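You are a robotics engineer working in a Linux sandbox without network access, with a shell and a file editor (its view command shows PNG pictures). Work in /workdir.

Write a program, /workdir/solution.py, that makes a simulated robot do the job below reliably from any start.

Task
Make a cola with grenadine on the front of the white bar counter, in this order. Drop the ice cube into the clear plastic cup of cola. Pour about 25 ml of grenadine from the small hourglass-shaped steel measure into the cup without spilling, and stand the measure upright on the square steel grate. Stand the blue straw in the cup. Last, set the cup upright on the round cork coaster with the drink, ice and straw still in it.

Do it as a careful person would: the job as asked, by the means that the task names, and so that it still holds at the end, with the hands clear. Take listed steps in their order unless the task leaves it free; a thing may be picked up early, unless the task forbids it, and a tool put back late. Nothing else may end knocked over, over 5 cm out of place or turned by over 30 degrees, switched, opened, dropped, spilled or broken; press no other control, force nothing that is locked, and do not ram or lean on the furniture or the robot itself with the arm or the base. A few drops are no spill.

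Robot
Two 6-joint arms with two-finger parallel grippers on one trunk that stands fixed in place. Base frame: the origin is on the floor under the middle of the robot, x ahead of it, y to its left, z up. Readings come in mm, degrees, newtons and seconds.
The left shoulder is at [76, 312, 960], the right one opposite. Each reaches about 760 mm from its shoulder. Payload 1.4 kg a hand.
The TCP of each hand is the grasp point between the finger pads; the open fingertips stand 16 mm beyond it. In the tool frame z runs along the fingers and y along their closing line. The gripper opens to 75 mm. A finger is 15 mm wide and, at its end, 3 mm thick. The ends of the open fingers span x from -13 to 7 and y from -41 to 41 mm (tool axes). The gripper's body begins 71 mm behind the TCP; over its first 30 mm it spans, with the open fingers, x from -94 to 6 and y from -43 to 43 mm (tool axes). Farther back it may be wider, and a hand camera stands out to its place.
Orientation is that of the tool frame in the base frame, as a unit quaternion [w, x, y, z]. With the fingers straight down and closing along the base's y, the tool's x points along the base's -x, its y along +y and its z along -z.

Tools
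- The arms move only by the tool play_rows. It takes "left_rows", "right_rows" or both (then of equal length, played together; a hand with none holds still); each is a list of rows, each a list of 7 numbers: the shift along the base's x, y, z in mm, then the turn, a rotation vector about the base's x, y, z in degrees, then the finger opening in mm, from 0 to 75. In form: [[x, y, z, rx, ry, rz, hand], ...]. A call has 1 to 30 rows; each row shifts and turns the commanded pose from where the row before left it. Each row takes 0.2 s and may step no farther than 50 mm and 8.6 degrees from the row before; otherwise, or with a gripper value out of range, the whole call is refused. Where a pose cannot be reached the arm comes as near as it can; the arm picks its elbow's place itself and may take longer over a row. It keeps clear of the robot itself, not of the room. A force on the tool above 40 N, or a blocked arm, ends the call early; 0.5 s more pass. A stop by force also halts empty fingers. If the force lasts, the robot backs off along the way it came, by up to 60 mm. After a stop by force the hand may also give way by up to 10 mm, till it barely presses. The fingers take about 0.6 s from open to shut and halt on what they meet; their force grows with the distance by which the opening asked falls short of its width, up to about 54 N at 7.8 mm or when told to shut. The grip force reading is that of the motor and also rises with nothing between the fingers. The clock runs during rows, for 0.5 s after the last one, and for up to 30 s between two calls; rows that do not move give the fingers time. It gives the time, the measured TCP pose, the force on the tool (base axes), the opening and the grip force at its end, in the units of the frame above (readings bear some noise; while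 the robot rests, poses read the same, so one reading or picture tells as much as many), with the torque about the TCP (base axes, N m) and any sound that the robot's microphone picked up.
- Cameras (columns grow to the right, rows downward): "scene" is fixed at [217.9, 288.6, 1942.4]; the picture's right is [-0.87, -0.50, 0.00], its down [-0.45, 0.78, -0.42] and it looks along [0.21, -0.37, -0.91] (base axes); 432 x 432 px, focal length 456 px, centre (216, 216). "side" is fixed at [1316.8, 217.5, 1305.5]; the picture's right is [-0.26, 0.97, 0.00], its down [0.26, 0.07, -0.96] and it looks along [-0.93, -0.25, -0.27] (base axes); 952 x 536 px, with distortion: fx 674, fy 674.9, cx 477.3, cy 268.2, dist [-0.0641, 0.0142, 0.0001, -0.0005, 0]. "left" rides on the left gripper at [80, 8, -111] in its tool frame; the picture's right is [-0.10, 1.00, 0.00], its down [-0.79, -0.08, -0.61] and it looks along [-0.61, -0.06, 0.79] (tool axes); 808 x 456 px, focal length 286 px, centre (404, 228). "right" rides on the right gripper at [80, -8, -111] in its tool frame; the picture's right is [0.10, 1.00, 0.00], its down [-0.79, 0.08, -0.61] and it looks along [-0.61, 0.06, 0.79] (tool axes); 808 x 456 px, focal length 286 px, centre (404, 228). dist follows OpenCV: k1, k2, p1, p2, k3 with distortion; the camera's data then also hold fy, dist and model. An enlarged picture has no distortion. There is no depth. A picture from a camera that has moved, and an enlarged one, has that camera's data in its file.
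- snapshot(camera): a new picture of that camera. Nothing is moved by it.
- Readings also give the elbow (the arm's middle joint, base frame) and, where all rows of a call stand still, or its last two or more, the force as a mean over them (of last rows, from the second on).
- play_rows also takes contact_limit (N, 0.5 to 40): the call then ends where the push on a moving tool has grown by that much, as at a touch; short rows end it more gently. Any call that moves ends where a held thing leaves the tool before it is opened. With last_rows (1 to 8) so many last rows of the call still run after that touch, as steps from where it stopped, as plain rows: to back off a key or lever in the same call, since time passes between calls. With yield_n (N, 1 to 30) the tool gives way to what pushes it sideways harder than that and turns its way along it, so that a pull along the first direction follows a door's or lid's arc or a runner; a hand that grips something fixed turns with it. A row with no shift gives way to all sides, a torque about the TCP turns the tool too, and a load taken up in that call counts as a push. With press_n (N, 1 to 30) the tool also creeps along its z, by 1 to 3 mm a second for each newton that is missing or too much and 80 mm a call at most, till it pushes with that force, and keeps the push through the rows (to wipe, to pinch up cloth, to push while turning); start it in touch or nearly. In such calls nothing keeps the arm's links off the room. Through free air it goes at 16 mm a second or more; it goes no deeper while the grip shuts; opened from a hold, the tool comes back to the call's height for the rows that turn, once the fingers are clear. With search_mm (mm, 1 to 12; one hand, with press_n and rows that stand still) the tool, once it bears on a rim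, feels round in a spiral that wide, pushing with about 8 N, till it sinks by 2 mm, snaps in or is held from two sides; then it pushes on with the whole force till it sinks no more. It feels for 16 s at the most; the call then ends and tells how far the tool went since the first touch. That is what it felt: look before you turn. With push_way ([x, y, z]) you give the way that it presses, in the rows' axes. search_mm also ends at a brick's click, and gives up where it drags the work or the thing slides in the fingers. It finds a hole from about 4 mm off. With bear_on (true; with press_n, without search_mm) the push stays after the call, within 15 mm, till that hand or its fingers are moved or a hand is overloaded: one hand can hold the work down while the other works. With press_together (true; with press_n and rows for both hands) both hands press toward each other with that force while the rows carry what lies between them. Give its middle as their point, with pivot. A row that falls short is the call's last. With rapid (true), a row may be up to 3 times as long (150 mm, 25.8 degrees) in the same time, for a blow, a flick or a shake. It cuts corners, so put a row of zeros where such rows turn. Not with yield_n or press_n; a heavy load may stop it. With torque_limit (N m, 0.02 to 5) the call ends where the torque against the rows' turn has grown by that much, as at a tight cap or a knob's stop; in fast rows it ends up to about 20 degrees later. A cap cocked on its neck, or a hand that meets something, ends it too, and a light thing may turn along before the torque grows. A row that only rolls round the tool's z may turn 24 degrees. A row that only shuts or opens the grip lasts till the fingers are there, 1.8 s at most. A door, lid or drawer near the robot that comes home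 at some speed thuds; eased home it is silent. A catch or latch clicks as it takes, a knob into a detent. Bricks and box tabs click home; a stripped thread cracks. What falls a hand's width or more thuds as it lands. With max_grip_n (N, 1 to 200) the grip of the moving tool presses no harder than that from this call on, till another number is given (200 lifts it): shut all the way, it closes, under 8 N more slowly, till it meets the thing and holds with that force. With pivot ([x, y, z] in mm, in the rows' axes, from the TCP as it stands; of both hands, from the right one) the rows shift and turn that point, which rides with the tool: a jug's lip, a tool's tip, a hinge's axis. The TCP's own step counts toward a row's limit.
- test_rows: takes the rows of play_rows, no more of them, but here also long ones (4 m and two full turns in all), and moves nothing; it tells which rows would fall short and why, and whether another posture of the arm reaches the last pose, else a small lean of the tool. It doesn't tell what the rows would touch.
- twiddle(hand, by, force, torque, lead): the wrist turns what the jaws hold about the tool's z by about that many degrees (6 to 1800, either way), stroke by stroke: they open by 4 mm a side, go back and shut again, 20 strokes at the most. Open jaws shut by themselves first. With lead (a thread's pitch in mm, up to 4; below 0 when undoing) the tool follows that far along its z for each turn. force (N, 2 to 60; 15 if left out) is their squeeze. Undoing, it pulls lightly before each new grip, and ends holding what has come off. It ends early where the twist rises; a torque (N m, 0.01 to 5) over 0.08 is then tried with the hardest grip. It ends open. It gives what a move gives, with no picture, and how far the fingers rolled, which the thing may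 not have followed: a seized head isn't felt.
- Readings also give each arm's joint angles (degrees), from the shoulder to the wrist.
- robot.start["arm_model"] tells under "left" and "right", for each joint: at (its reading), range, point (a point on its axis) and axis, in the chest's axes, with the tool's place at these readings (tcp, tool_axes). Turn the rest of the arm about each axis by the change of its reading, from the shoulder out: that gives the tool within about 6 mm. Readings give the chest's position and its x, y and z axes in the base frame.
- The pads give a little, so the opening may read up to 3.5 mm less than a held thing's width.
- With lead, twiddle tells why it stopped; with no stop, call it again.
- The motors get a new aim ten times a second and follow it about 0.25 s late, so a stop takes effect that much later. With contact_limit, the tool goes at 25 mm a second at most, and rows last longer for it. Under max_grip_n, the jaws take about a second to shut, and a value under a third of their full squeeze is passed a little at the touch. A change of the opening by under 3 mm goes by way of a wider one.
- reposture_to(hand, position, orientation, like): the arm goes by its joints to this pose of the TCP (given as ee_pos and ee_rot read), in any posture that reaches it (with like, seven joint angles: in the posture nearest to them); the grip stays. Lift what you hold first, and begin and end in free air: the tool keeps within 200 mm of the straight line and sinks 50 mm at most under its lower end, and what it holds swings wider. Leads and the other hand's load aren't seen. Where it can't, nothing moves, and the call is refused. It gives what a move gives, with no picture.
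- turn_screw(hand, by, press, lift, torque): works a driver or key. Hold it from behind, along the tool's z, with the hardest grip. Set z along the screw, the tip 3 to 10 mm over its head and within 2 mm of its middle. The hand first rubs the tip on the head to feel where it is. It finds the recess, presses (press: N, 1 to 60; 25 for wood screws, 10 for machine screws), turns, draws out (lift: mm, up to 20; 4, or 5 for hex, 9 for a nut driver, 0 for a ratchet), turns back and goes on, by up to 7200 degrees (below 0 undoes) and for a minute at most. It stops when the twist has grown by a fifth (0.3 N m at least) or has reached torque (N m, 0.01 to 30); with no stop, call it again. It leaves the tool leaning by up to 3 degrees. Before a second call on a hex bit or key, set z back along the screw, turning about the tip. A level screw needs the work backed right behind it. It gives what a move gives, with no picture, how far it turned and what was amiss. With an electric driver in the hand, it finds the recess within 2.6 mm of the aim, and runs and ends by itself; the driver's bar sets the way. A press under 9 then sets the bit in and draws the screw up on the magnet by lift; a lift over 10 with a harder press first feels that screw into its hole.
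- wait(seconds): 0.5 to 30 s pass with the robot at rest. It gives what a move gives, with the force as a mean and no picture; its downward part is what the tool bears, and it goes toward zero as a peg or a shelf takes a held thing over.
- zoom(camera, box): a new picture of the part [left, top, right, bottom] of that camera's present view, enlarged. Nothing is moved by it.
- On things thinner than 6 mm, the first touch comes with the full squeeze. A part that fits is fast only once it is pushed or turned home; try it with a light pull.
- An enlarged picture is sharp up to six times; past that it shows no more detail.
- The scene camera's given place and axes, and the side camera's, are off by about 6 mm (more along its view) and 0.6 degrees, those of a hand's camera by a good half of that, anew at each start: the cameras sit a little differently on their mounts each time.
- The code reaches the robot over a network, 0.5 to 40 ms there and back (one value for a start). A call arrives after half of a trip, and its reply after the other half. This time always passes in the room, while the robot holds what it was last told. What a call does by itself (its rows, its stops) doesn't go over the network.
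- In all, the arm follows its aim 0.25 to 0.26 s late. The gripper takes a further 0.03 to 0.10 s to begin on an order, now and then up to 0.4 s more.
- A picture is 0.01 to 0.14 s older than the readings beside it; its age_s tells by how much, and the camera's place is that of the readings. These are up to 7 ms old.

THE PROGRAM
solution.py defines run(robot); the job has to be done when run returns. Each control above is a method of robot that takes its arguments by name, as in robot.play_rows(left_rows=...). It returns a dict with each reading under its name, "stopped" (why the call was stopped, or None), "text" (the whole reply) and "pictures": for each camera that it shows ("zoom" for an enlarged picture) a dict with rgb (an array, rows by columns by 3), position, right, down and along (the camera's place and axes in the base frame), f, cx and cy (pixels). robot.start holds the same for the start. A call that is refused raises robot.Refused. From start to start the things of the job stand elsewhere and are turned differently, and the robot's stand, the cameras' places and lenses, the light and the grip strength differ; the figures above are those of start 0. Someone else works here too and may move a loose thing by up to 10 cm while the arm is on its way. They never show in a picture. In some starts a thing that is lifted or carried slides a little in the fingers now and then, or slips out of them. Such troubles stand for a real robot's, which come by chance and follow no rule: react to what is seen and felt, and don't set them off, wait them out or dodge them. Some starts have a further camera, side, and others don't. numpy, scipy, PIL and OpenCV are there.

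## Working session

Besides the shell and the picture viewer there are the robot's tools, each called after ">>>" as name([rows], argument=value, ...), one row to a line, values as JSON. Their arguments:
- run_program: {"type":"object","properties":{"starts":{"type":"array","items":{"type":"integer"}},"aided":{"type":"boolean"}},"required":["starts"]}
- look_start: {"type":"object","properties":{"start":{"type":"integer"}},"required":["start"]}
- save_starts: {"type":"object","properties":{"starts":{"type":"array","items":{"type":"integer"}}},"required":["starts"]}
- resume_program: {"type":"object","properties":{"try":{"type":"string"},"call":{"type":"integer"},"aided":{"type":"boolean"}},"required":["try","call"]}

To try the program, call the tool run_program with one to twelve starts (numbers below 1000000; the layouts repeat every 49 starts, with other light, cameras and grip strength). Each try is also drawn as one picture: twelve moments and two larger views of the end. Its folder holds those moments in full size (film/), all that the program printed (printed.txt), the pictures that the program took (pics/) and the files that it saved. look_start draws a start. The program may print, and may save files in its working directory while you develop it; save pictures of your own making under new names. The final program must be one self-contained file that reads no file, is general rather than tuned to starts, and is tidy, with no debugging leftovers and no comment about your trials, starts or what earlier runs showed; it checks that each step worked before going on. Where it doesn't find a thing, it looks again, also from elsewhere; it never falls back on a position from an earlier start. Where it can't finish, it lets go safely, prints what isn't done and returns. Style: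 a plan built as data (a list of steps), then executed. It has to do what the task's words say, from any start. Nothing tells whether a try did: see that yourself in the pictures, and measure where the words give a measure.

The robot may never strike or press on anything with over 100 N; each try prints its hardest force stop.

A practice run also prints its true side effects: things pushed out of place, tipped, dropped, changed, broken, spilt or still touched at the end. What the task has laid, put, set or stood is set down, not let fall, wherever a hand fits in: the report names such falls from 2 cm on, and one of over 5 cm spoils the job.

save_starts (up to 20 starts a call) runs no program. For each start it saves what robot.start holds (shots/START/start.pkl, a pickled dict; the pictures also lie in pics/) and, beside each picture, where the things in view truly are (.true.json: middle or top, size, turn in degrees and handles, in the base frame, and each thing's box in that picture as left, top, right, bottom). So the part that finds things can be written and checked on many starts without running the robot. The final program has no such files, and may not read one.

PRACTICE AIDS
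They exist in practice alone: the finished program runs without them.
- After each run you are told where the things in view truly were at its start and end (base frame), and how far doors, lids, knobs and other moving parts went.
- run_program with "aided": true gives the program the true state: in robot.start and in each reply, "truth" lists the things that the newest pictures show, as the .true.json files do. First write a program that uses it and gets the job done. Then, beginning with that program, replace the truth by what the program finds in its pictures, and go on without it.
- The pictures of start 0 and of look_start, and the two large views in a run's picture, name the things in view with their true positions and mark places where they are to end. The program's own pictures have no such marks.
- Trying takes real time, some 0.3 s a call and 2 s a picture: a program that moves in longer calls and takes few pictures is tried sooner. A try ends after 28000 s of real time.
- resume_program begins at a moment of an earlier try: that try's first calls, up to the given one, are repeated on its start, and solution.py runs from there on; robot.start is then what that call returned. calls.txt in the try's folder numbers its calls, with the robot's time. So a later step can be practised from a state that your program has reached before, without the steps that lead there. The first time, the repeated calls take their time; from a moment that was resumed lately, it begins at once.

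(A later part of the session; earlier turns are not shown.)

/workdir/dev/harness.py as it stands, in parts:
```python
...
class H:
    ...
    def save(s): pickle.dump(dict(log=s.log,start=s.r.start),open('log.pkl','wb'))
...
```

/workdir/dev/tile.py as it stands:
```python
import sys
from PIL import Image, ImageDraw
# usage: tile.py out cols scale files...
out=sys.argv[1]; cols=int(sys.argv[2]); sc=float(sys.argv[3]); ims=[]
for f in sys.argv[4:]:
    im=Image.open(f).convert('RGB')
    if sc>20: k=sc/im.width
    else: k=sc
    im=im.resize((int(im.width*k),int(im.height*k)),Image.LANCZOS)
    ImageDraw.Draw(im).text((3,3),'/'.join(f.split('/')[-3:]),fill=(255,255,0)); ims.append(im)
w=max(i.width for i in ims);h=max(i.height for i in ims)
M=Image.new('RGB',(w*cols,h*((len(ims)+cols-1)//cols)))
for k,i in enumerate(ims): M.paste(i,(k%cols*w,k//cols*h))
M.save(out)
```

>>> run_program(starts=[220,229,235,242,212,234,244,237,207,227,226,230], aided=true)

```text
start 220: the program ran to its end; ended at 404 s after 295 calls; force stops 0; side effects: none; picture: runs/015_start220/film.png
truly, at the start (base frame, mm): ice cube middle [744.0, 63.0, 912.0], turned 98.0 degrees; clear plastic cup middle [641.0, 174.0, 941.0], turned -107.0 degrees; spirit measure middle [648.0, -11.0, 944.0], turned 140.0 degrees; drip tray grate middle [640.0, -393.0, 907.0], turned 40.0 degrees; paper straw middle [580.0, 320.0, 904.0], turned -90.0 degrees; cup lane top [641.0, 174.0, 904.0], turned -107.0 degrees; coaster middle [545.0, -84.0, 903.0], turned 87.0 degrees
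truly, at the end (base frame, mm): ice cube middle [724.0, 61.0, 912.0], turned 97.0 degrees; clear plastic cup middle [641.0, 174.0, 941.0], turned -107.0 degrees; spirit measure middle [648.0, -11.0, 944.0], turned 140.0 degrees; drip tray grate middle [640.0, -393.0, 907.0], turned 40.0 degrees; paper straw middle [580.0, 320.0, 904.0], turned -90.0 degrees; cup lane top [641.0, 174.0, 904.0], turned -107.0 degrees; coaster middle [545.0, -84.0, 903.0], turned 87.0 degrees
[117] drawn (array([-2.,  0.,  0.]), {'name': 'ice cube', 'centre': [742.0, 63.0, 912.0], 'size': [26.0, 26.0, 24.0], 'yaw': 98.0, 'tilt': 0, 'foot_top_z': [900.0, 924.0]}) ice cube est-true [-0.9 -1.2  0. ] tilt 0/0
[150] drawn (array([-5.,  0.,  0.]), {'name': 'ice cube', 'centre': [737.0, 63.0, 912.0], 'size': [26.0, 26.0, 24.0], 'yaw': 98.0, 'tilt': 0, 'foot_top_z': [900.0, 924.0]}) ice cube est-true [-1.7 -1.3  0. ] tilt 0/0
Trying to drop the ice cube into the cup: no hand can pick up the ice cube from here.
[187] drawn (array([-3.,  0.,  0.]), {'name': 'ice cube', 'centre': [734.0, 63.0, 912.0], 'size': [26.0, 26.0, 24.0], 'yaw': 98.0, 'tilt': 0, 'foot_top_z': [900.0, 924.0]}) ice cube est-true [ 0.  -0.9  0. ] tilt 0/0
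[226] drawn (array([ 0., -1.,  0.]), {'name': 'ice cube', 'centre': [734.0, 62.0, 912.0], 'size': [26.0, 26.0, 24.0], 'yaw': 98.0, 'tilt': 0, 'foot_top_z': [900.0, 924.0]}) ice cube est-true [ 0.  -0.4  0. ] tilt 0/0
Trying to drop the ice cube into the cup: no hand can pick up the ice cube from here.
[273] drawn (array([-3.,  0.,  0.]), {'name': 'ice cube', 'centre': [731.0, 62.0, 912.0], 'size': [26.0, 26.0, 24.0], 'yaw': 98.0, 'tilt': 0, 'foot_top_z': [900.0, 924.0]}) ice cube est-true [0.7 0.3 0. ] tilt 0/0
[311] drawn (array([-4.,  0.,  0.]), {'name': 'ice cube', 'centre': [727.0, 62.0, 912.0], 'size': [26.0, 26.0, 24.0], 'yaw': 97.0, 'tilt': 0, 'foot_top_z': [900.0, 924.0]}) ice cube est-true [ 1.3 -0.7  0. ] tilt 0/0
Trying to drop the ice cube into the cup: no hand can pick up the ice cube from here.
[359] drawn (array([0., 0., 0.]), {'name': 'ice cube', 'centre': [727.0, 62.0, 912.0], 'size': [26.0, 26.0, 24.0], 'yaw': 97.0, 'tilt': 0, 'foot_top_z': [900.0, 924.0]}) ice cube est-true [ 0.6 -0.8  0. ] tilt 0/0
[397] drawn (array([-3., -1.,  0.]), {'name': 'ice cube', 'centre': [724.0, 61.0, 912.0], 'size': [26.0, 26.0, 24.0], 'yaw': 97.0, 'tilt': 0, 'foot_top_z': [900.0, 924.0]}) ice cube est-true [ 0.6 -0.2  0. ] tilt 0/0
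Trying to drop the ice cube into the cup: no hand can pick up the ice cube from here.
Not done: drop the ice cube into the cup; pour the grenadine into the cup; stand the measure on the grate; stand the straw in the cup; set the cup on the coaster; have the straw in the served cup.
[397] calls 295 real 1501 cpu 89

start 229: the program ran to its end; ended at 340 s after 256 calls; force stops 0; side effects: none; picture: runs/015_start229/film.png
truly, at the start (base frame, mm): ice cube middle [753.0, 192.0, 912.0], turned -150.0 degrees; clear plastic cup middle [554.0, 241.0, 941.0], turned -89.0 degrees; spirit measure middle [620.0, 68.0, 944.0], turned 79.0 degrees; drip tray grate middle [815.0, -140.0, 907.0], turned 74.0 degrees; paper straw middle [580.0, 420.0, 904.0], turned -90.0 degrees; cup lane top [554.0, 241.0, 904.0], turned -89.0 degrees; coaster middle [531.0, -32.0, 903.0], turned 98.0 degrees
truly, at the end (base frame, mm): ice cube middle [556.0, 88.0, 912.0], turned 160.0 degrees; clear plastic cup middle [554.0, 241.0, 941.0], turned -89.0 degrees; spirit measure middle [620.0, 68.0, 944.0], turned 79.0 degrees; drip tray grate middle [815.0, -140.0, 907.0], turned 74.0 degrees; paper straw middle [580.0, 420.0, 904.0], turned -90.0 degrees; cup lane top [554.0, 241.0, 904.0], turned -89.0 degrees; coaster middle [531.0, -32.0, 903.0], turned 98.0 degrees
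[108] drawn (array([-3.,  0.,  0.]), {'name': 'ice cube', 'centre': [750.0, 192.0, 912.0], 'size': [26.0, 26.0, 24.0], 'yaw': -150.0, 'tilt': 0, 'foot_top_z': [900.0, 924.0]}) ice cube est-true [-1.7 -0.   0. ] tilt 0/0
[143] drawn (array([-4.,  1.,  0.]), {'name': 'ice cube', 'centre': [746.0, 193.0, 912.0], 'size': [26.0, 26.0, 24.0], 'yaw': -150.0, 'tilt': 0, 'foot_top_z': [900.0, 924.0]}) ice cube est-true [-1.6  0.   0. ] tilt 0/0
Trying to drop the ice cube into the cup: no hand can pick up the ice cube from here.
[184] drawn (array([-9., -1.,  0.]), {'name': 'ice cube', 'centre': [737.0, 192.0, 912.0], 'size': [26.0, 26.0, 24.0], 'yaw': -150.0, 'tilt': 0, 'foot_top_z': [900.0, 924.0]}) ice cube est-true [-2.2 -0.5  0. ] tilt 0/0
[222] drawn (array([-3., -1.,  0.]), {'name': 'ice cube', 'centre': [734.0, 191.0, 912.0], 'size': [26.0, 26.0, 24.0], 'yaw': -150.0, 'tilt': 0, 'foot_top_z': [900.0, 924.0]}) ice cube est-true [-2.1 -0.3  0. ] tilt 0/0
Trying to drop the ice cube into the cup: no hand can pick up the ice cube from here.
[262] drawn (array([-5., -1.,  0.]), {'name': 'ice cube', 'centre': [729.0, 190.0, 912.0], 'size': [26.0, 26.0, 24.0], 'yaw': -150.0, 'tilt': 0, 'foot_top_z': [900.0, 924.0]}) ice cube est-true [-2.3 -0.   0. ] tilt 0/0
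[298] drawn (array([-12.,   0.,   0.]), {'name': 'ice cube', 'centre': [717.0, 190.0, 912.0], 'size': [26.0, 26.0, 24.0], 'yaw': -151.0, 'tilt': 0, 'foot_top_z': [900.0, 924.0]}) ice cube est-true [-1.9 -0.5  0. ] tilt 0/0
Trying to drop the ice cube into the cup: the left arm has no free way.
Trying to drop the ice cube into the cup: the left arm has no free way.
Not done: drop the ice cube into the cup; pour the grenadine into the cup; stand the measure on the grate; stand the straw in the cup; set the cup on the coaster; have the straw in the served cup.
[340] calls 256 real 922 cpu 77

start 235: the program ran to its end; ended at 424 s after 307 calls; force stops 0; side effects: none; picture: runs/015_start235/film.png
truly, at the start (base frame, mm): ice cube middle [756.0, -11.0, 912.0], turned -158.0 degrees; clear plastic cup middle [553.0, 7.0, 941.0], turned 46.0 degrees; spirit measure middle [643.0, -158.0, 944.0], turned -3.0 degrees; drip tray grate middle [661.0, -502.0, 907.0], turned 73.0 degrees; paper straw middle [580.0, 220.0, 904.0], turned -90.0 degrees; cup lane top [553.0, 7.0, 904.0], turned 46.0 degrees; coaster middle [543.0, -242.0, 903.0], turned 102.0 degrees
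truly, at the end (base frame, mm): ice cube middle [733.0, 17.0, 912.0], turned -158.0 degrees; clear plastic cup middle [553.0, 7.0, 941.0], turned 46.0 degrees; spirit measure middle [643.0, -158.0, 944.0], turned -3.0 degrees; drip tray grate middle [661.0, -502.0, 907.0], turned 73.0 degrees; paper straw middle [580.0, 220.0, 904.0], turned -90.0 degrees; cup lane top [553.0, 7.0, 904.0], turned 46.0 degrees; coaster middle [543.0, -242.0, 903.0], turned 102.0 degrees
[115] drawn (array([-6.,  7.,  0.]), {'name': 'ice cube', 'centre': [750.0, -4.0, 912.0], 'size': [26.0, 26.0, 24.0], 'yaw': -159.0, 'tilt': 0, 'foot_top_z': [900.0, 924.0]}) ice cube est-true [-10.3  -1.1   0. ] tilt 0/0
[155] drawn (array([0., 0., 0.]), {'name': 'ice cube', 'centre': [750.0, -4.0, 912.0], 'size': [26.0, 26.0, 24.0], 'yaw': -159.0, 'tilt': 0, 'foot_top_z': [900.0, 924.0]}) ice cube est-true [6.3 0.8 0. ] tilt 0/0
Trying to drop the ice cube into the cup: no hand can pick up the ice cube from here.
[197] drawn (array([-3.,  4.,  0.]), {'name': 'ice cube', 'centre': [747.0, 0.0, 912.0], 'size': [26.0, 26.0, 24.0], 'yaw': -158.0, 'tilt': 0, 'foot_top_z': [900.0, 924.0]}) ice cube est-true [-10.   -0.1   0. ] tilt 0/0
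[236] drawn (array([-4.,  4.,  0.]), {'name': 'ice cube', 'centre': [743.0, 4.0, 912.0], 'size': [26.0, 26.0, 24.0], 'yaw': -158.0, 'tilt': 0, 'foot_top_z': [900.0, 924.0]}) ice cube est-true [7.3 1.4 0. ] tilt 0/0
Trying to drop the ice cube into the cup: no hand can pick up the ice cube from here.
[276] drawn (array([-2.,  4.,  0.]), {'name': 'ice cube', 'centre': [741.0, 8.0, 912.0], 'size': [26.0, 26.0, 24.0], 'yaw': -158.0, 'tilt': 0, 'foot_top_z': [900.0, 924.0]}) ice cube est-true [6.5 0.8 0. ] tilt 0/0
[315] drawn (array([-1.,  1.,  0.]), {'name': 'ice cube', 'centre': [740.0, 9.0, 912.0], 'size': [26.0, 26.0, 24.0], 'yaw': -158.0, 'tilt': 0, 'foot_top_z': [900.0, 924.0]}) ice cube est-true [7.1 0.5 0. ] tilt 0/0
Trying to drop the ice cube into the cup: no hand can pick up the ice cube from here.
[370] drawn (array([0., 0., 0.]), {'name': 'ice cube', 'centre': [740.0, 9.0, 912.0], 'size': [26.0, 26.0, 24.0], 'yaw': -158.0, 'tilt': 0, 'foot_top_z': [900.0, 924.0]}) ice cube est-true [6.5 0.6 0. ] tilt 0/0
[416] drawn (array([-7.,  8.,  0.]), {'name': 'ice cube', 'centre': [733.0, 17.0, 912.0], 'size': [26.0, 26.0, 24.0], 'yaw': -158.0, 'tilt': 0, 'foot_top_z': [900.0, 924.0]}) ice cube est-true [6.8 0.8 0. ] tilt 0/0
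Trying to drop the ice cube into the cup: no hand can pick up the ice cube from here.
Not done: drop the ice cube into the cup; pour the grenadine into the cup; stand the measure on the grate; stand the straw in the cup; set the cup on the coaster; have the straw in the served cup.
[416] calls 307 real 1055 cpu 92

start 242: the program ran to its end; ended at 402 s after 299 calls; force stops 0; side effects: none; picture: runs/015_start242/film.png
truly, at the start (base frame, mm): ice cube middle [720.0, 53.0, 912.0], turned 13.0 degrees; clear plastic cup middle [563.0, 64.0, 941.0], turned -27.0 degrees; spirit measure middle [720.0, -104.0, 944.0], turned -140.0 degrees; drip tray grate middle [700.0, -319.0, 907.0], turned 155.0 degrees; paper straw middle [580.0, 320.0, 904.0], turned -90.0 degrees; cup lane top [563.0, 64.0, 904.0], turned -27.0 degrees; coaster middle [548.0, -100.0, 903.0], turned -144.0 degrees
truly, at the end (base frame, mm): ice cube middle [707.0, 65.0, 912.0], turned 14.0 degrees; clear plastic cup middle [563.0, 64.0, 941.0], turned -27.0 degrees; spirit measure middle [720.0, -104.0, 944.0], turned -140.0 degrees; drip tray grate middle [700.0, -319.0, 907.0], turned 155.0 degrees; paper straw middle [580.0, 320.0, 904.0], turned -90.0 degrees; cup lane top [563.0, 64.0, 904.0], turned -27.0 degrees; coaster middle [548.0, -100.0, 903.0], turned -144.0 degrees
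[111] drawn (array([-2.,  2.,  0.]), {'name': 'ice cube', 'centre': [718.0, 55.0, 912.0], 'size': [26.0, 26.0, 24.0], 'yaw': 13.0, 'tilt': 0, 'foot_top_z': [900.0, 924.0]}) ice cube est-true [ 3.  -0.1  0. ] tilt 0/0
[147] drawn (array([-1.,  1.,  0.]), {'name': 'ice cube', 'centre': [717.0, 56.0, 912.0], 'size': [26.0, 26.0, 24.0], 'yaw': 13.0, 'tilt': 0, 'foot_top_z': [900.0, 924.0]}) ice cube est-true [3.6 0.1 0. ] tilt 0/0
Trying to drop the ice cube into the cup: no hand can pick up the ice cube from here.
[187] drawn (array([-2.,  1.,  0.]), {'name': 'ice cube', 'centre': [715.0, 57.0, 912.0], 'size': [26.0, 26.0, 24.0], 'yaw': 14.0, 'tilt': 0, 'foot_top_z': [900.0, 924.0]}) ice cube est-true [ 4.4 -0.1  0. ] tilt 0/0
[222] drawn (array([0., 1., 0.]), {'name': 'ice cube', 'centre': [715.0, 58.0, 912.0], 'size': [26.0, 26.0, 24.0], 'yaw': 14.0, 'tilt': 0, 'foot_top_z': [900.0, 924.0]}) ice cube est-true [ 4.1 -0.3  0. ] tilt 0/0
Trying to drop the ice cube into the cup: no hand can pick up the ice cube from here.
[261] drawn (array([-3.,  2.,  0.]), {'name': 'ice cube', 'centre': [712.0, 60.0, 912.0], 'size': [26.0, 26.0, 24.0], 'yaw': 14.0, 'tilt': 0, 'foot_top_z': [900.0, 924.0]}) ice cube est-true [ 4.5 -0.   0. ] tilt 0/0
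[297] drawn (array([-1.,  1.,  0.]), {'name': 'ice cube', 'centre': [711.0, 61.0, 912.0], 'size': [26.0, 26.0, 24.0], 'yaw': 14.0, 'tilt': 0, 'foot_top_z': [900.0, 924.0]}) ice cube est-true [4.1 0.1 0. ] tilt 0/0
Trying to drop the ice cube into the cup: no hand can pick up the ice cube from here.
[350] drawn (array([-2.,  2.,  0.]), {'name': 'ice cube', 'centre': [709.0, 63.0, 912.0], 'size': [26.0, 26.0, 24.0], 'yaw': 14.0, 'tilt': 0, 'foot_top_z': [900.0, 924.0]}) ice cube est-true [ 4.2 -0.1  0. ] tilt 0/0
[394] drawn (array([-2.,  2.,  0.]), {'name': 'ice cube', 'centre': [707.0, 65.0, 912.0], 'size': [26.0, 26.0, 24.0], 'yaw': 14.0, 'tilt': 0, 'foot_top_z': [900.0, 924.0]}) ice cube est-true [ 4.6 -0.1  0. ] tilt 0/0
Trying to drop the ice cube into the cup: no hand can pick up the ice cube from here.
Not done: drop the ice cube into the cup; pour the grenadine into the cup; stand the measure on the grate; stand the straw in the cup; set the cup on the coaster; have the straw in the served cup.
[394] calls 299 real 1045 cpu 99

start 212: the program ran to its end; ended at 457 s after 290 calls; force stops 0; side effects: none; picture: runs/015_start212/film.png
truly, at the start (base frame, mm): ice cube middle [695.0, 161.0, 912.0], turned 125.0 degrees; clear plastic cup middle [592.0, 124.0, 941.0], turned -76.0 degrees; spirit measure middle [714.0, -299.0, 944.0], turned -88.0 degrees; drip tray grate middle [544.0, -396.0, 907.0], turned -167.0 degrees; paper straw middle [530.0, 270.0, 904.0], turned -90.0 degrees; cup lane top [592.0, 124.0, 904.0], turned -76.0 degrees; coaster middle [550.0, -121.0, 903.0], turned 153.0 degrees
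truly, at the end (base frame, mm): ice cube middle [550.0, -116.0, 926.0], turned 175.0 degrees; clear plastic cup middle [549.0, -124.0, 947.0], turned -103.0 degrees; spirit measure middle [548.0, -398.0, 958.0], turned -100.0 degrees; drip tray grate middle [544.0, -396.0, 907.0], turned -167.0 degrees; paper straw middle [572.0, -120.0, 973.0], turned -171.0 degrees; cup lane top [549.0, -124.0, 910.0], turned -103.0 degrees; coaster middle [553.0, -124.0, 903.0], turned 153.0 degrees
[111] drawn (array([-3.,  2.,  0.]), {'name': 'ice cube', 'centre': [692.0, 163.0, 912.0], 'size': [26.0, 26.0, 24.0], 'yaw': 125.0, 'tilt': 0, 'foot_top_z': [900.0, 924.0]}) ice cube est-true [-1.3 -0.9  0. ] tilt 0/0
[140] drawn (array([-1.,  1.,  0.]), {'name': 'ice cube', 'centre': [691.0, 164.0, 912.0], 'size': [26.0, 26.0, 24.0], 'yaw': 125.0, 'tilt': 0, 'foot_top_z': [900.0, 924.0]}) ice cube est-true [-3.5 -1.4  0. ] tilt 0/0
[269] pour measure est-true [-1.9 -1.2  0.1] tilt 68/70 41.1
The drink has risen by about 27 ml.
The drink stands on the coaster.
[457] calls 290 real 1445 cpu 88

start 234: the program ran to its end; ended at 377 s after 237 calls; force stops 0; side effects: none; picture: runs/015_start234/film.png
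truly, at the start (base frame, mm): ice cube middle [668.0, -83.0, 912.0], turned 63.0 degrees; clear plastic cup middle [555.0, -76.0, 941.0], turned 163.0 degrees; spirit measure middle [695.0, -259.0, 944.0], turned -133.0 degrees; drip tray grate middle [515.0, -388.0, 907.0], turned 153.0 degrees; paper straw middle [530.0, 170.0, 904.0], turned -90.0 degrees; cup lane top [555.0, -76.0, 904.0], turned 163.0 degrees; coaster middle [502.0, -217.0, 903.0], turned -76.0 degrees
truly, at the end (base frame, mm): ice cube middle [496.0, -216.0, 926.0], turned -2.0 degrees; clear plastic cup middle [504.0, -216.0, 947.0], turned 162.0 degrees; spirit measure middle [521.0, -390.0, 958.0], turned -144.0 degrees; drip tray grate middle [515.0, -388.0, 907.0], turned 153.0 degrees; paper straw middle [503.0, -240.0, 974.0], turned -71.0 degrees; cup lane top [504.0, -216.0, 910.0], turned 162.0 degrees; coaster middle [505.0, -217.0, 903.0], turned -76.0 degrees
[106] drawn (array([0., 0., 0.]), {'name': 'ice cube', 'centre': [668.0, -83.0, 912.0], 'size': [26.0, 26.0, 24.0], 'yaw': 63.0, 'tilt': 0, 'foot_top_z': [900.0, 924.0]}) ice cube est-true [-0.8 -0.4  0. ] tilt 0/0
[135] drawn (array([-1., -1.,  0.]), {'name': 'ice cube', 'centre': [667.0, -84.0, 912.0], 'size': [26.0, 26.0, 24.0], 'yaw': 63.0, 'tilt': 0, 'foot_top_z': [900.0, 924.0]}) ice cube est-true [-0.9 -0.5  0. ] tilt 0/0
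[217] pour measure est-true [ 0.8 -0.4  2.3] tilt 67/69 41.3
The drink has risen by about 26 ml.
The drink stands on the coaster.
[376] calls 237 real 1213 cpu 73

start 244: the program did not end by itself; ended at 290 s after 227 calls; force stops 0; side effects: none; picture: runs/015_start244/film.png
truly, at the start (base frame, mm): ice cube middle [631.0, 59.0, 912.0], turned -90.0 degrees; clear plastic cup middle [553.0, 32.0, 941.0], turned 0.0 degrees; spirit measure middle [708.0, -196.0, 944.0], turned -19.0 degrees; drip tray grate middle [614.0, -375.0, 907.0], turned 69.0 degrees; paper straw middle [580.0, 320.0, 904.0], turned -90.0 degrees; cup lane top [553.0, 32.0, 904.0], turned 0.0 degrees; coaster middle [574.0, -133.0, 903.0], turned -110.0 degrees
truly, at the end (base frame, mm): ice cube middle [618.0, 68.0, 912.0], turned -90.0 degrees; clear plastic cup middle [553.0, 32.0, 941.0], turned 0.0 degrees; spirit measure middle [708.0, -196.0, 944.0], turned -19.0 degrees; drip tray grate middle [614.0, -375.0, 907.0], turned 69.0 degrees; paper straw middle [580.0, 320.0, 904.0], turned -90.0 degrees; cup lane top [553.0, 32.0, 904.0], turned 0.0 degrees; coaster middle [574.0, -133.0, 903.0], turned -110.0 degrees
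[114] drawn (array([0., 0., 0.]), {'name': 'ice cube', 'centre': [631.0, 59.0, 912.0], 'size': [26.0, 26.0, 24.0], 'yaw': -90.0, 'tilt': 0, 'foot_top_z': [900.0, 924.0]}) ice cube est-true [-0.1 -0.2  0. ] tilt 0/0
[144] drawn (array([-4.,  3.,  0.]), {'name': 'ice cube', 'centre': [627.0, 62.0, 912.0], 'size': [26.0, 26.0, 24.0], 'yaw': -90.0, 'tilt': 0, 'foot_top_z': [900.0, 924.0]}) ice cube est-true [ 0.4 -0.1  0. ] tilt 0/0
Trying to drop the ice cube into the cup: no hand can pick up the ice cube from here.
[178] drawn (array([-4.,  4.,  0.]), {'name': 'ice cube', 'centre': [623.0, 66.0, 912.0], 'size': [26.0, 26.0, 24.0], 'yaw': -90.0, 'tilt': 0, 'foot_top_z': [900.0, 924.0]}) ice cube est-true [ 0.4 -0.5  0. ] tilt 0/0
[209] drawn (array([-3.,  1.,  0.]), {'name': 'ice cube', 'centre': [620.0, 67.0, 912.0], 'size': [26.0, 26.0, 24.0], 'yaw': -90.0, 'tilt': 0, 'foot_top_z': [900.0, 924.0]}) ice cube est-true [ 0.1 -0.6  0. ] tilt 0/0
Trying to drop the ice cube into the cup: no hand can pick up the ice cube from here.
[243] drawn (array([0., 0., 0.]), {'name': 'ice cube', 'centre': [620.0, 67.0, 912.0], 'size': [26.0, 26.0, 24.0], 'yaw': -90.0, 'tilt': 0, 'foot_top_z': [900.0, 924.0]}) ice cube est-true [ 0.2 -0.7  0. ] tilt 0/0
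[275] drawn (array([-2.,  1.,  0.]), {'name': 'ice cube', 'centre': [618.0, 68.0, 912.0], 'size': [26.0, 26.0, 24.0], 'yaw': -90.0, 'tilt': 0, 'foot_top_z': [900.0, 924.0]}) ice cube est-true [ 0.9 -1.1  0. ] tilt 0/0

start 237: the program ran to its end; ended at 374 s after 213 calls; force stops 0; side effects: none; picture: runs/015_start237/film.png
truly, at the start (base frame, mm): ice cube middle [612.0, 350.0, 912.0], turned -112.0 degrees; clear plastic cup middle [531.0, 218.0, 941.0], turned -163.0 degrees; spirit measure middle [708.0, 62.0, 944.0], turned -1.0 degrees; drip tray grate middle [621.0, -249.0, 907.0], turned 80.0 degrees; paper straw middle [580.0, 420.0, 904.0], turned -90.0 degrees; cup lane top [531.0, 218.0, 904.0], turned -163.0 degrees; coaster middle [541.0, 41.0, 903.0], turned -61.0 degrees
truly, at the end (base frame, mm): ice cube middle [532.0, 45.0, 925.0], turned 158.0 degrees; clear plastic cup middle [542.0, 41.0, 947.0], turned 176.0 degrees; spirit measure middle [626.0, -252.0, 958.0], turned -40.0 degrees; drip tray grate middle [621.0, -249.0, 907.0], turned 80.0 degrees; paper straw middle [521.0, 41.0, 972.0], turned -88.0 degrees; cup lane top [542.0, 41.0, 910.0], turned 176.0 degrees; coaster middle [544.0, 39.0, 903.0], turned -61.0 degrees
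[152] pour measure est-true [-0.8  0.   1.3] tilt 67/67 42.2
The drink has risen by about 27 ml.
The drink stands on the coaster.
[373] calls 213 real 1225 cpu 71

start 207: the program ran to its end; ended at 354 s after 211 calls; force stops 0; side effects: none; picture: runs/015_start207/film.png
truly, at the start (base frame, mm): ice cube middle [626.0, 142.0, 912.0], turned -152.0 degrees; clear plastic cup middle [639.0, -73.0, 941.0], turned 22.0 degrees; spirit measure middle [663.0, -345.0, 944.0], turned 15.0 degrees; drip tray grate middle [415.0, -455.0, 907.0], turned -11.0 degrees; paper straw middle [430.0, 170.0, 904.0], turned -90.0 degrees; cup lane top [639.0, -73.0, 904.0], turned 22.0 degrees; coaster middle [382.0, -229.0, 903.0], turned 169.0 degrees
truly, at the end (base frame, mm): ice cube middle [387.0, -218.0, 926.0], turned 179.0 degrees; clear plastic cup middle [388.0, -227.0, 947.0], turned 18.0 degrees; spirit measure middle [418.0, -458.0, 958.0], turned -14.0 degrees; drip tray grate middle [415.0, -455.0, 907.0], turned -11.0 degrees; paper straw middle [411.0, -233.0, 973.0], turned -69.0 degrees; cup lane top [388.0, -227.0, 910.0], turned 18.0 degrees; coaster middle [395.0, -228.0, 903.0], turned 171.0 degrees
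[192] pour measure est-true [-1.6  0.6 -1.1] tilt 68/69 41.8
The drink has risen by about 31 ml.
The drink stands on the coaster.
[353] calls 211 real 1235 cpu 58

start 227: the program ran to its end; ended at 368 s after 225 calls; force stops 0; side effects: none; picture: runs/015_start227/film.png
truly, at the start (base frame, mm): ice cube middle [408.0, 206.0, 912.0], turned -2.0 degrees; clear plastic cup middle [640.0, 118.0, 941.0], turned -120.0 degrees; spirit measure middle [642.0, -161.0, 944.0], turned 2.0 degrees; drip tray grate middle [493.0, -301.0, 907.0], turned -147.0 degrees; paper straw middle [430.0, 370.0, 904.0], turned -90.0 degrees; cup lane top [640.0, 118.0, 904.0], turned -120.0 degrees; coaster middle [422.0, -23.0, 903.0], turned -105.0 degrees
truly, at the end (base frame, mm): ice cube middle [420.0, -33.0, 925.0], turned 79.0 degrees; clear plastic cup middle [420.0, -25.0, 947.0], turned -147.0 degrees; spirit measure middle [481.0, -293.0, 958.0], turned 22.0 degrees; drip tray grate middle [493.0, -301.0, 907.0], turned -147.0 degrees; paper straw middle [444.0, -30.0, 974.0], turned -158.0 degrees; cup lane top [420.0, -25.0, 910.0], turned -147.0 degrees; coaster middle [425.0, -28.0, 903.0], turned -107.0 degrees
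[205] pour measure est-true [1.5 0.1 0.5] tilt 68/68 40.2
The drink has risen by about 14 ml.
Trying to pour the grenadine into the cup: it hasn't worked.
The drink has risen by about 22 ml.
The drink stands on the coaster.
[367] calls 225 real 1466 cpu 65

start 226: the program ran to its end; ended at 322 s after 208 calls; force stops 0; side effects: none; picture: runs/015_start226/film.png
truly, at the start (base frame, mm): ice cube middle [545.0, 213.0, 912.0], turned 50.0 degrees; clear plastic cup middle [523.0, -15.0, 941.0], turned 154.0 degrees; spirit measure middle [711.0, -56.0, 944.0], turned 92.0 degrees; drip tray grate middle [579.0, -329.0, 907.0], turned 140.0 degrees; paper straw middle [530.0, 270.0, 904.0], turned -90.0 degrees; cup lane top [523.0, -15.0, 904.0], turned 154.0 degrees; coaster middle [546.0, -149.0, 903.0], turned -170.0 degrees
truly, at the end (base frame, mm): ice cube middle [556.0, -143.0, 926.0], turned 78.0 degrees; clear plastic cup middle [549.0, -149.0, 947.0], turned 153.0 degrees; spirit measure middle [585.0, -340.0, 958.0], turned 69.0 degrees; drip tray grate middle [579.0, -329.0, 907.0], turned 139.0 degrees; paper straw middle [572.0, -146.0, 973.0], turned -141.0 degrees; cup lane top [549.0, -149.0, 910.0], turned 153.0 degrees; coaster middle [550.0, -148.0, 903.0], turned -170.0 degrees
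Trying to drop the ice cube into the cup: the ice cube is not where it was.
[182] pour measure est-true [ 2.1 -3.9  3.2] tilt 67/68 40.2
The drink has risen by about 27 ml.
The drink stands on the coaster.
[322] calls 208 real 1089 cpu 76

start 230: the program ran to its end; ended at 380 s after 246 calls; force stops 0; side effects: none; picture: runs/015_start230/film.png
truly, at the start (base frame, mm): ice cube middle [714.0, 330.0, 912.0], turned -76.0 degrees; clear plastic cup middle [524.0, 298.0, 941.0], turned 177.0 degrees; spirit measure middle [730.0, 250.0, 944.0], turned 112.0 degrees; drip tray grate middle [711.0, 5.0, 907.0], turned 36.0 degrees; paper straw middle [530.0, 570.0, 904.0], turned -90.0 degrees; cup lane top [524.0, 298.0, 904.0], turned 177.0 degrees; coaster middle [510.0, 123.0, 903.0], turned 1.0 degrees
truly, at the end (base frame, mm): ice cube middle [518.0, 128.0, 926.0], turned -134.0 degrees; clear plastic cup middle [511.0, 122.0, 947.0], turned 152.0 degrees; spirit measure middle [709.0, 2.0, 958.0], turned 88.0 degrees; drip tray grate middle [711.0, 5.0, 907.0], turned 36.0 degrees; paper straw middle [531.0, 109.0, 973.0], turned -168.0 degrees; cup lane top [511.0, 122.0, 910.0], turned 152.0 degrees; coaster middle [511.0, 124.0, 903.0], turned 1.0 degrees
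[112] drawn (array([0., 0., 0.]), {'name': 'ice cube', 'centre': [714.0, 330.0, 912.0], 'size': [26.0, 26.0, 24.0], 'yaw': -76.0, 'tilt': 0, 'foot_top_z': [900.0, 924.0]}) ice cube est-true [ 0.6 -0.8  0. ] tilt 0/0
[140] drawn (array([-1.,  0.,  0.]), {'name': 'ice cube', 'centre': [713.0, 330.0, 912.0], 'size': [26.0, 26.0, 24.0], 'yaw': -76.0, 'tilt': 0, 'foot_top_z': [900.0, 924.0]}) ice cube est-true [ 0.1 -1.6  0. ] tilt 0/0
Trying to drop the ice cube into the cup: the left arm has no free way.
[224] pour measure est-true [ 4.5 -2.8 -1.5] tilt 67/69 40.4
The drink has risen by about 27 ml.
The drink stands on the coaster.
[380] calls 246 real 1253 cpu 79
```

```bash
cd /workdir/runs; tail -5 015_start244/printed.txt; tail -5 015_start244/calls.txt; tail -5 015_start244/log.txt; sed -n '/draw left/,/drawn/p' 015_start242/log.txt | head -40; ls 015_start242 | head -30
```

```text
[178] drawn (array([-4.,  4.,  0.]), {'name': 'ice cube', 'centre': [623.0, 66.0, 912.0], 'size': [26.0, 26.0, 24.0], 'yaw': -90.0, 'tilt': 0, 'foot_top_z': [900.0, 924.0]}) ice cube est-true [ 0.4 -0.5  0. ] tilt 0/0
[209] drawn (array([-3.,  1.,  0.]), {'name': 'ice cube', 'centre': [620.0, 67.0, 912.0], 'size': [26.0, 26.0, 24.0], 'yaw': -90.0, 'tilt': 0, 'foot_top_z': [900.0, 924.0]}) ice cube est-true [ 0.1 -0.6  0. ] tilt 0/0
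Trying to drop the ice cube into the cup: no hand can pick up the ice cube from here.
[243] drawn (array([0., 0., 0.]), {'name': 'ice cube', 'centre': [620.0, 67.0, 912.0], 'size': [26.0, 26.0, 24.0], 'yaw': -90.0, 'tilt': 0, 'foot_top_z': [900.0, 924.0]}) ice cube est-true [ 0.2 -0.7  0. ] tilt 0/0
[275] drawn (array([-2.,  1.,  0.]), {'name': 'ice cube', 'centre': [618.0, 68.0, 912.0], 'size': [26.0, 26.0, 24.0], 'yaw': -90.0, 'tilt': 0, 'foot_top_z': [900.0, 924.0]}) ice cube est-true [ 0.9 -1.1  0. ] tilt 0/0
223 286.8 s play_rows
224 286.8 s zoom
225 288.7 s zoom
226 290.4 s play_rows
227 290.4 s zoom
[275] fit scene 0.90 [ 0.1 -0.2  0.   0.   0.   0.9] ice cube est-true [ 1.  -1.3  0. ] tilt 0/0 pic [58]
[275] pick ice cube left pitch 36 [-6.5  0.  23.1]
[287] sight 0.51 chi 2.8 [ 0.3 -0.4  0.1]
[287] fit scene 0.89 [-0.  0.  0.  0.  0. -0.] ice cube est-true [ 1.  -1.5  0. ] tilt 0/0 pic [59]
[287] fit hand 0.60 [-1.3  4.   0.   0.   0.   1.8] ice cube est-true [-0.3  2.6  0. ] tilt 0/0 pic [60]
[79] draw left
[88] sight 0.49 chi 3.6 [ 2.3 -0.6  0.6]
[88] fit scene 0.85 [-0.1  0.2  0.   0.   0.  -0.2] ice cube est-true [3.4 0.2 0. ] tilt 0/0 pic [3]
[88] fit hand 0.51 [0.3 1.7 0.  0.  0.  3.3] ice cube est-true [3.8 2.  0. ] tilt 0/0 pic [4]
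[94] draw tool [701.   63.9 944.2] ice [708.5  52.  912. ]
[94] settle [-0.8  0.2 -1. ] -> [-0.8  0.2 -1. ] 0
[96] lower [ 3.1  0.4 -0.4 -0.4 -0.8  0.1] 6 z None
[101]   MOVED ice cube [-2.  2.  0.] tilt 0 hands [29, 828] call 51
[101] draw tool [612.6 144.8 931.5] ice [706.6  54.  912. ]
[103] draw tool [601.5 146.4 963. ] ice [706.6  54.  912. ]
[111] mosaic
[111] find 0.86 coaster est-true [3.5 0.1 0. ] tilt 0/0
[111] find 0.68 cup est-true [ 2.8  0.3 -0.5] tilt 0/0
[111] find 0.77 measure est-true [ 4.1 -0.2  0. ] tilt 0/0
[111] find 0.65 grate est-true [ 3.5 -0.7  0. ] tilt 0/0
[111] find 0.96 straw est-true [ 2.8  1.1 -0.5] tilt 90/90
[111] find 0.69 ice cube est-true [ 3.  -0.1  0. ] tilt 0/0
[111] drawn (array([-2.,  2.,  0.]), {'name': 'ice cube', 'centre': [718.0, 55.0, 912.0], 'size': [26.0, 26.0, 24.0], 'yaw': 13.0, 'tilt': 0, 'foot_top_z': [900.0, 924.0]}) ice cube est-true [ 3.  -0.1  0. ] tilt 0/0
[111] draw left
[124] sight 0.50 chi 2.2 [ 0.2 -0.2 -0.7]
[124] fit scene 0.87 [-0.1 -0.1  0.   0.   0.   0.5] ice cube est-true [ 3.5 -0.1  0. ] tilt 0/0 pic [9]
[124] fit hand 0.47 [ 2.5 -4.1  0.   0.   0.  -2. ] ice cube est-true [ 6.  -4.2  0. ] tilt 0/0 pic [10]
[129] draw tool [699.   65.  943.8] ice [706.6  54.  912. ]
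[129] settle [-1.   0.7 -1.4] -> [-1.   0.7 -1.4] 0
[132] lower [ 3.1 -0.3 -0.4 -0.2 -0.8 -0. ] 6 z None
[137] draw tool [609.9 146.4 931.9] ice [705.6  55.  912. ]
[139] draw tool [599.8 148.9 963.4] ice [705.6  55.  912. ]
[147] mosaic
[147] find 0.86 coaster est-true [4.1 0.1 0. ] tilt 0/0
[147] find 0.68 cup est-true [ 3.2  0.3 -0.5] tilt 0/0
[147] find 0.78 measure est-true [ 4.6 -0.1  0. ] tilt 0/0
[147] find 0.65 grate est-true [ 4.1 -0.7  0. ] tilt 0/0
[147] find 0.96 straw est-true [ 3.2  1.1 -0.5] tilt 90/90
[147] find 0.73 ice cube est-true [3.6 0.1 0. ] tilt 0/0
[147] drawn (array([-1.,  1.,  0.]), {'name': 'ice cube', 'centre': [717.0, 56.0, 912.0], 'size': [26.0, 26.0, 24.0], 'yaw': 13.0, 'tilt': 0, 'foot_top_z': [900.0, 924.0]}) ice cube est-true [3.6 0.1 0. ] tilt 0/0
[147] draw left
[163] sight 0.48 chi 1.9 [ 0.3 -0.2  0.3]
[163] fit scene 0.85 [ 0.   0.2  0.   0.   0.  -2. ] ice cube est-true [4.  0.2 0. ] tilt 0/0 pic [22]
[163] fit hand 0.50 [-1.2  2.6 -0.   0.   0.   3.5] ice cube est-true [ 2.8  2.8 -0. ] tilt 0/0 pic [23]
[168] draw tool [697.3  66.7 947.3] ice [705.6  55.  912. ]
calls.txt
d001_fit.jpg
d002_drink.jpg
d003_fit.jpg
d004_fit.jpg
d005_side_draw.jpg
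d006_side_draw.jpg
d007_side_draw.jpg
d008_mosaic.jpg
d009_fit.jpg
d010_fit.jpg
d011_side_draw.jpg
d012_side_draw.jpg
d013_side_draw.jpg
d014_mosaic.jpg
d015_fit.jpg
d016_fit.jpg
d017_fit.jpg
d018_fit.jpg
d019_fit.jpg
d020_fit.jpg
d021_mosaic.jpg
d022_fit.jpg
d023_fit.jpg
d024_side_draw.jpg
d025_side_draw.jpg
d026_side_draw.jpg
d027_mosaic.jpg
d028_fit.jpg
d029_fit.jpg
```

```bash
cd /workdir/runs; ls -la 015_start244 | grep -v jpg; ls -la --time-style=full-iso 015_start244/log.txt 015_start244/calls.txt 015_start2*/keep.pkl; free -m; cat /sys/fs/cgroup/memory.max /sys/fs/cgroup/memory.peak /sys/fs/cgroup/memory.events 2>/dev/null; dmesg 2>/dev/null | tail -5; df -h /workdir; ls 015_start244/pics | tail -3; cd ../dev; rm -f a.png; python tile.py a.png 3 560 ../runs/015_start242/d00[5-7]* ../runs/015_start235/*side_draw* 2>&1 | head; python - <<'E'
from PIL import Image
im=Image.open('/workdir/dev/a.png'); im.crop((0,0,im.width,950)).save('/workdir/dev/a.png')
E
```

```text
total 15092
drwxr-xr-x  4 agent agent    4096 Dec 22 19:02 .
drwxr-xr-x 53 agent agent    4096 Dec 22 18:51 ..
-rw-r--r--  1 agent agent    4115 Jan  1  1970 calls.txt
drwxr-xr-x  2 agent agent    4096 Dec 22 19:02 film
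-rw-r--r--  1 agent agent  947318 Jan  1  1970 film.png
-rw-r--r--  1 agent agent   10803 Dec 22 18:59 log.txt
drwxr-xr-x  2 agent agent   12288 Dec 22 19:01 pics
-rw-r--r--  1 agent agent    1474 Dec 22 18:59 printed.txt
-rw-r--r--  1 agent agent   87235 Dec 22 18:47 solution.py
-rw-r--r--  1 agent agent 9057672 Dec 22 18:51 state_3.pkl
-rw-r--r-- 1 agent agent  87929035 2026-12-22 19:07:59.889692829 +0000 015_start207/keep.pkl
-rw-r--r-- 1 agent agent 130028137 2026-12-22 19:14:26.449706958 +0000 015_start212/keep.pkl
-rw-r--r-- 1 agent agent 148799673 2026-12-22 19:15:22.765709016 +0000 015_start220/keep.pkl
-rw-r--r-- 1 agent agent  92290281 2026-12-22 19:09:12.165695471 +0000 015_start226/keep.pkl
-rw-r--r-- 1 agent agent  96126048 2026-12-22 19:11:55.197701430 +0000 015_start227/keep.pkl
-rw-r--r-- 1 agent agent 119544970 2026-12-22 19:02:49.449681483 +0000 015_start229/keep.pkl
-rw-r--r-- 1 agent agent 108206880 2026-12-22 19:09:27.249696022 +0000 015_start230/keep.pkl
-rw-r--r-- 1 agent agent 102234285 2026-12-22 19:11:10.809699807 +0000 015_start234/keep.pkl
-rw-r--r-- 1 agent agent 148799673 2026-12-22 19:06:05.405688645 +0000 015_start235/keep.pkl
-rw-r--r-- 1 agent agent  88657841 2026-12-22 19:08:56.857694911 +0000 015_start237/keep.pkl
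-rw-r--r-- 1 agent agent 148799673 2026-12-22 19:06:03.021688558 +0000 015_start242/keep.pkl
-rw-r--r-- 1 agent agent      4115 1970-01-01 00:00:00.000000000 +0000 015_start244/calls.txt
-rw-r--r-- 1 agent agent     10803 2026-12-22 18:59:38.089922726 +0000 015_start244/log.txt
               total        used        free      shared  buff/cache   available
Mem:            3984         364        3112          13         739        3620
Swap:              0           0           0
Filesystem      Size  Used Avail Use% Mounted on
/dev/vda        252G  6.4G   75G   8% /
256_zoom.png
258_zoom.json
258_zoom.png
```

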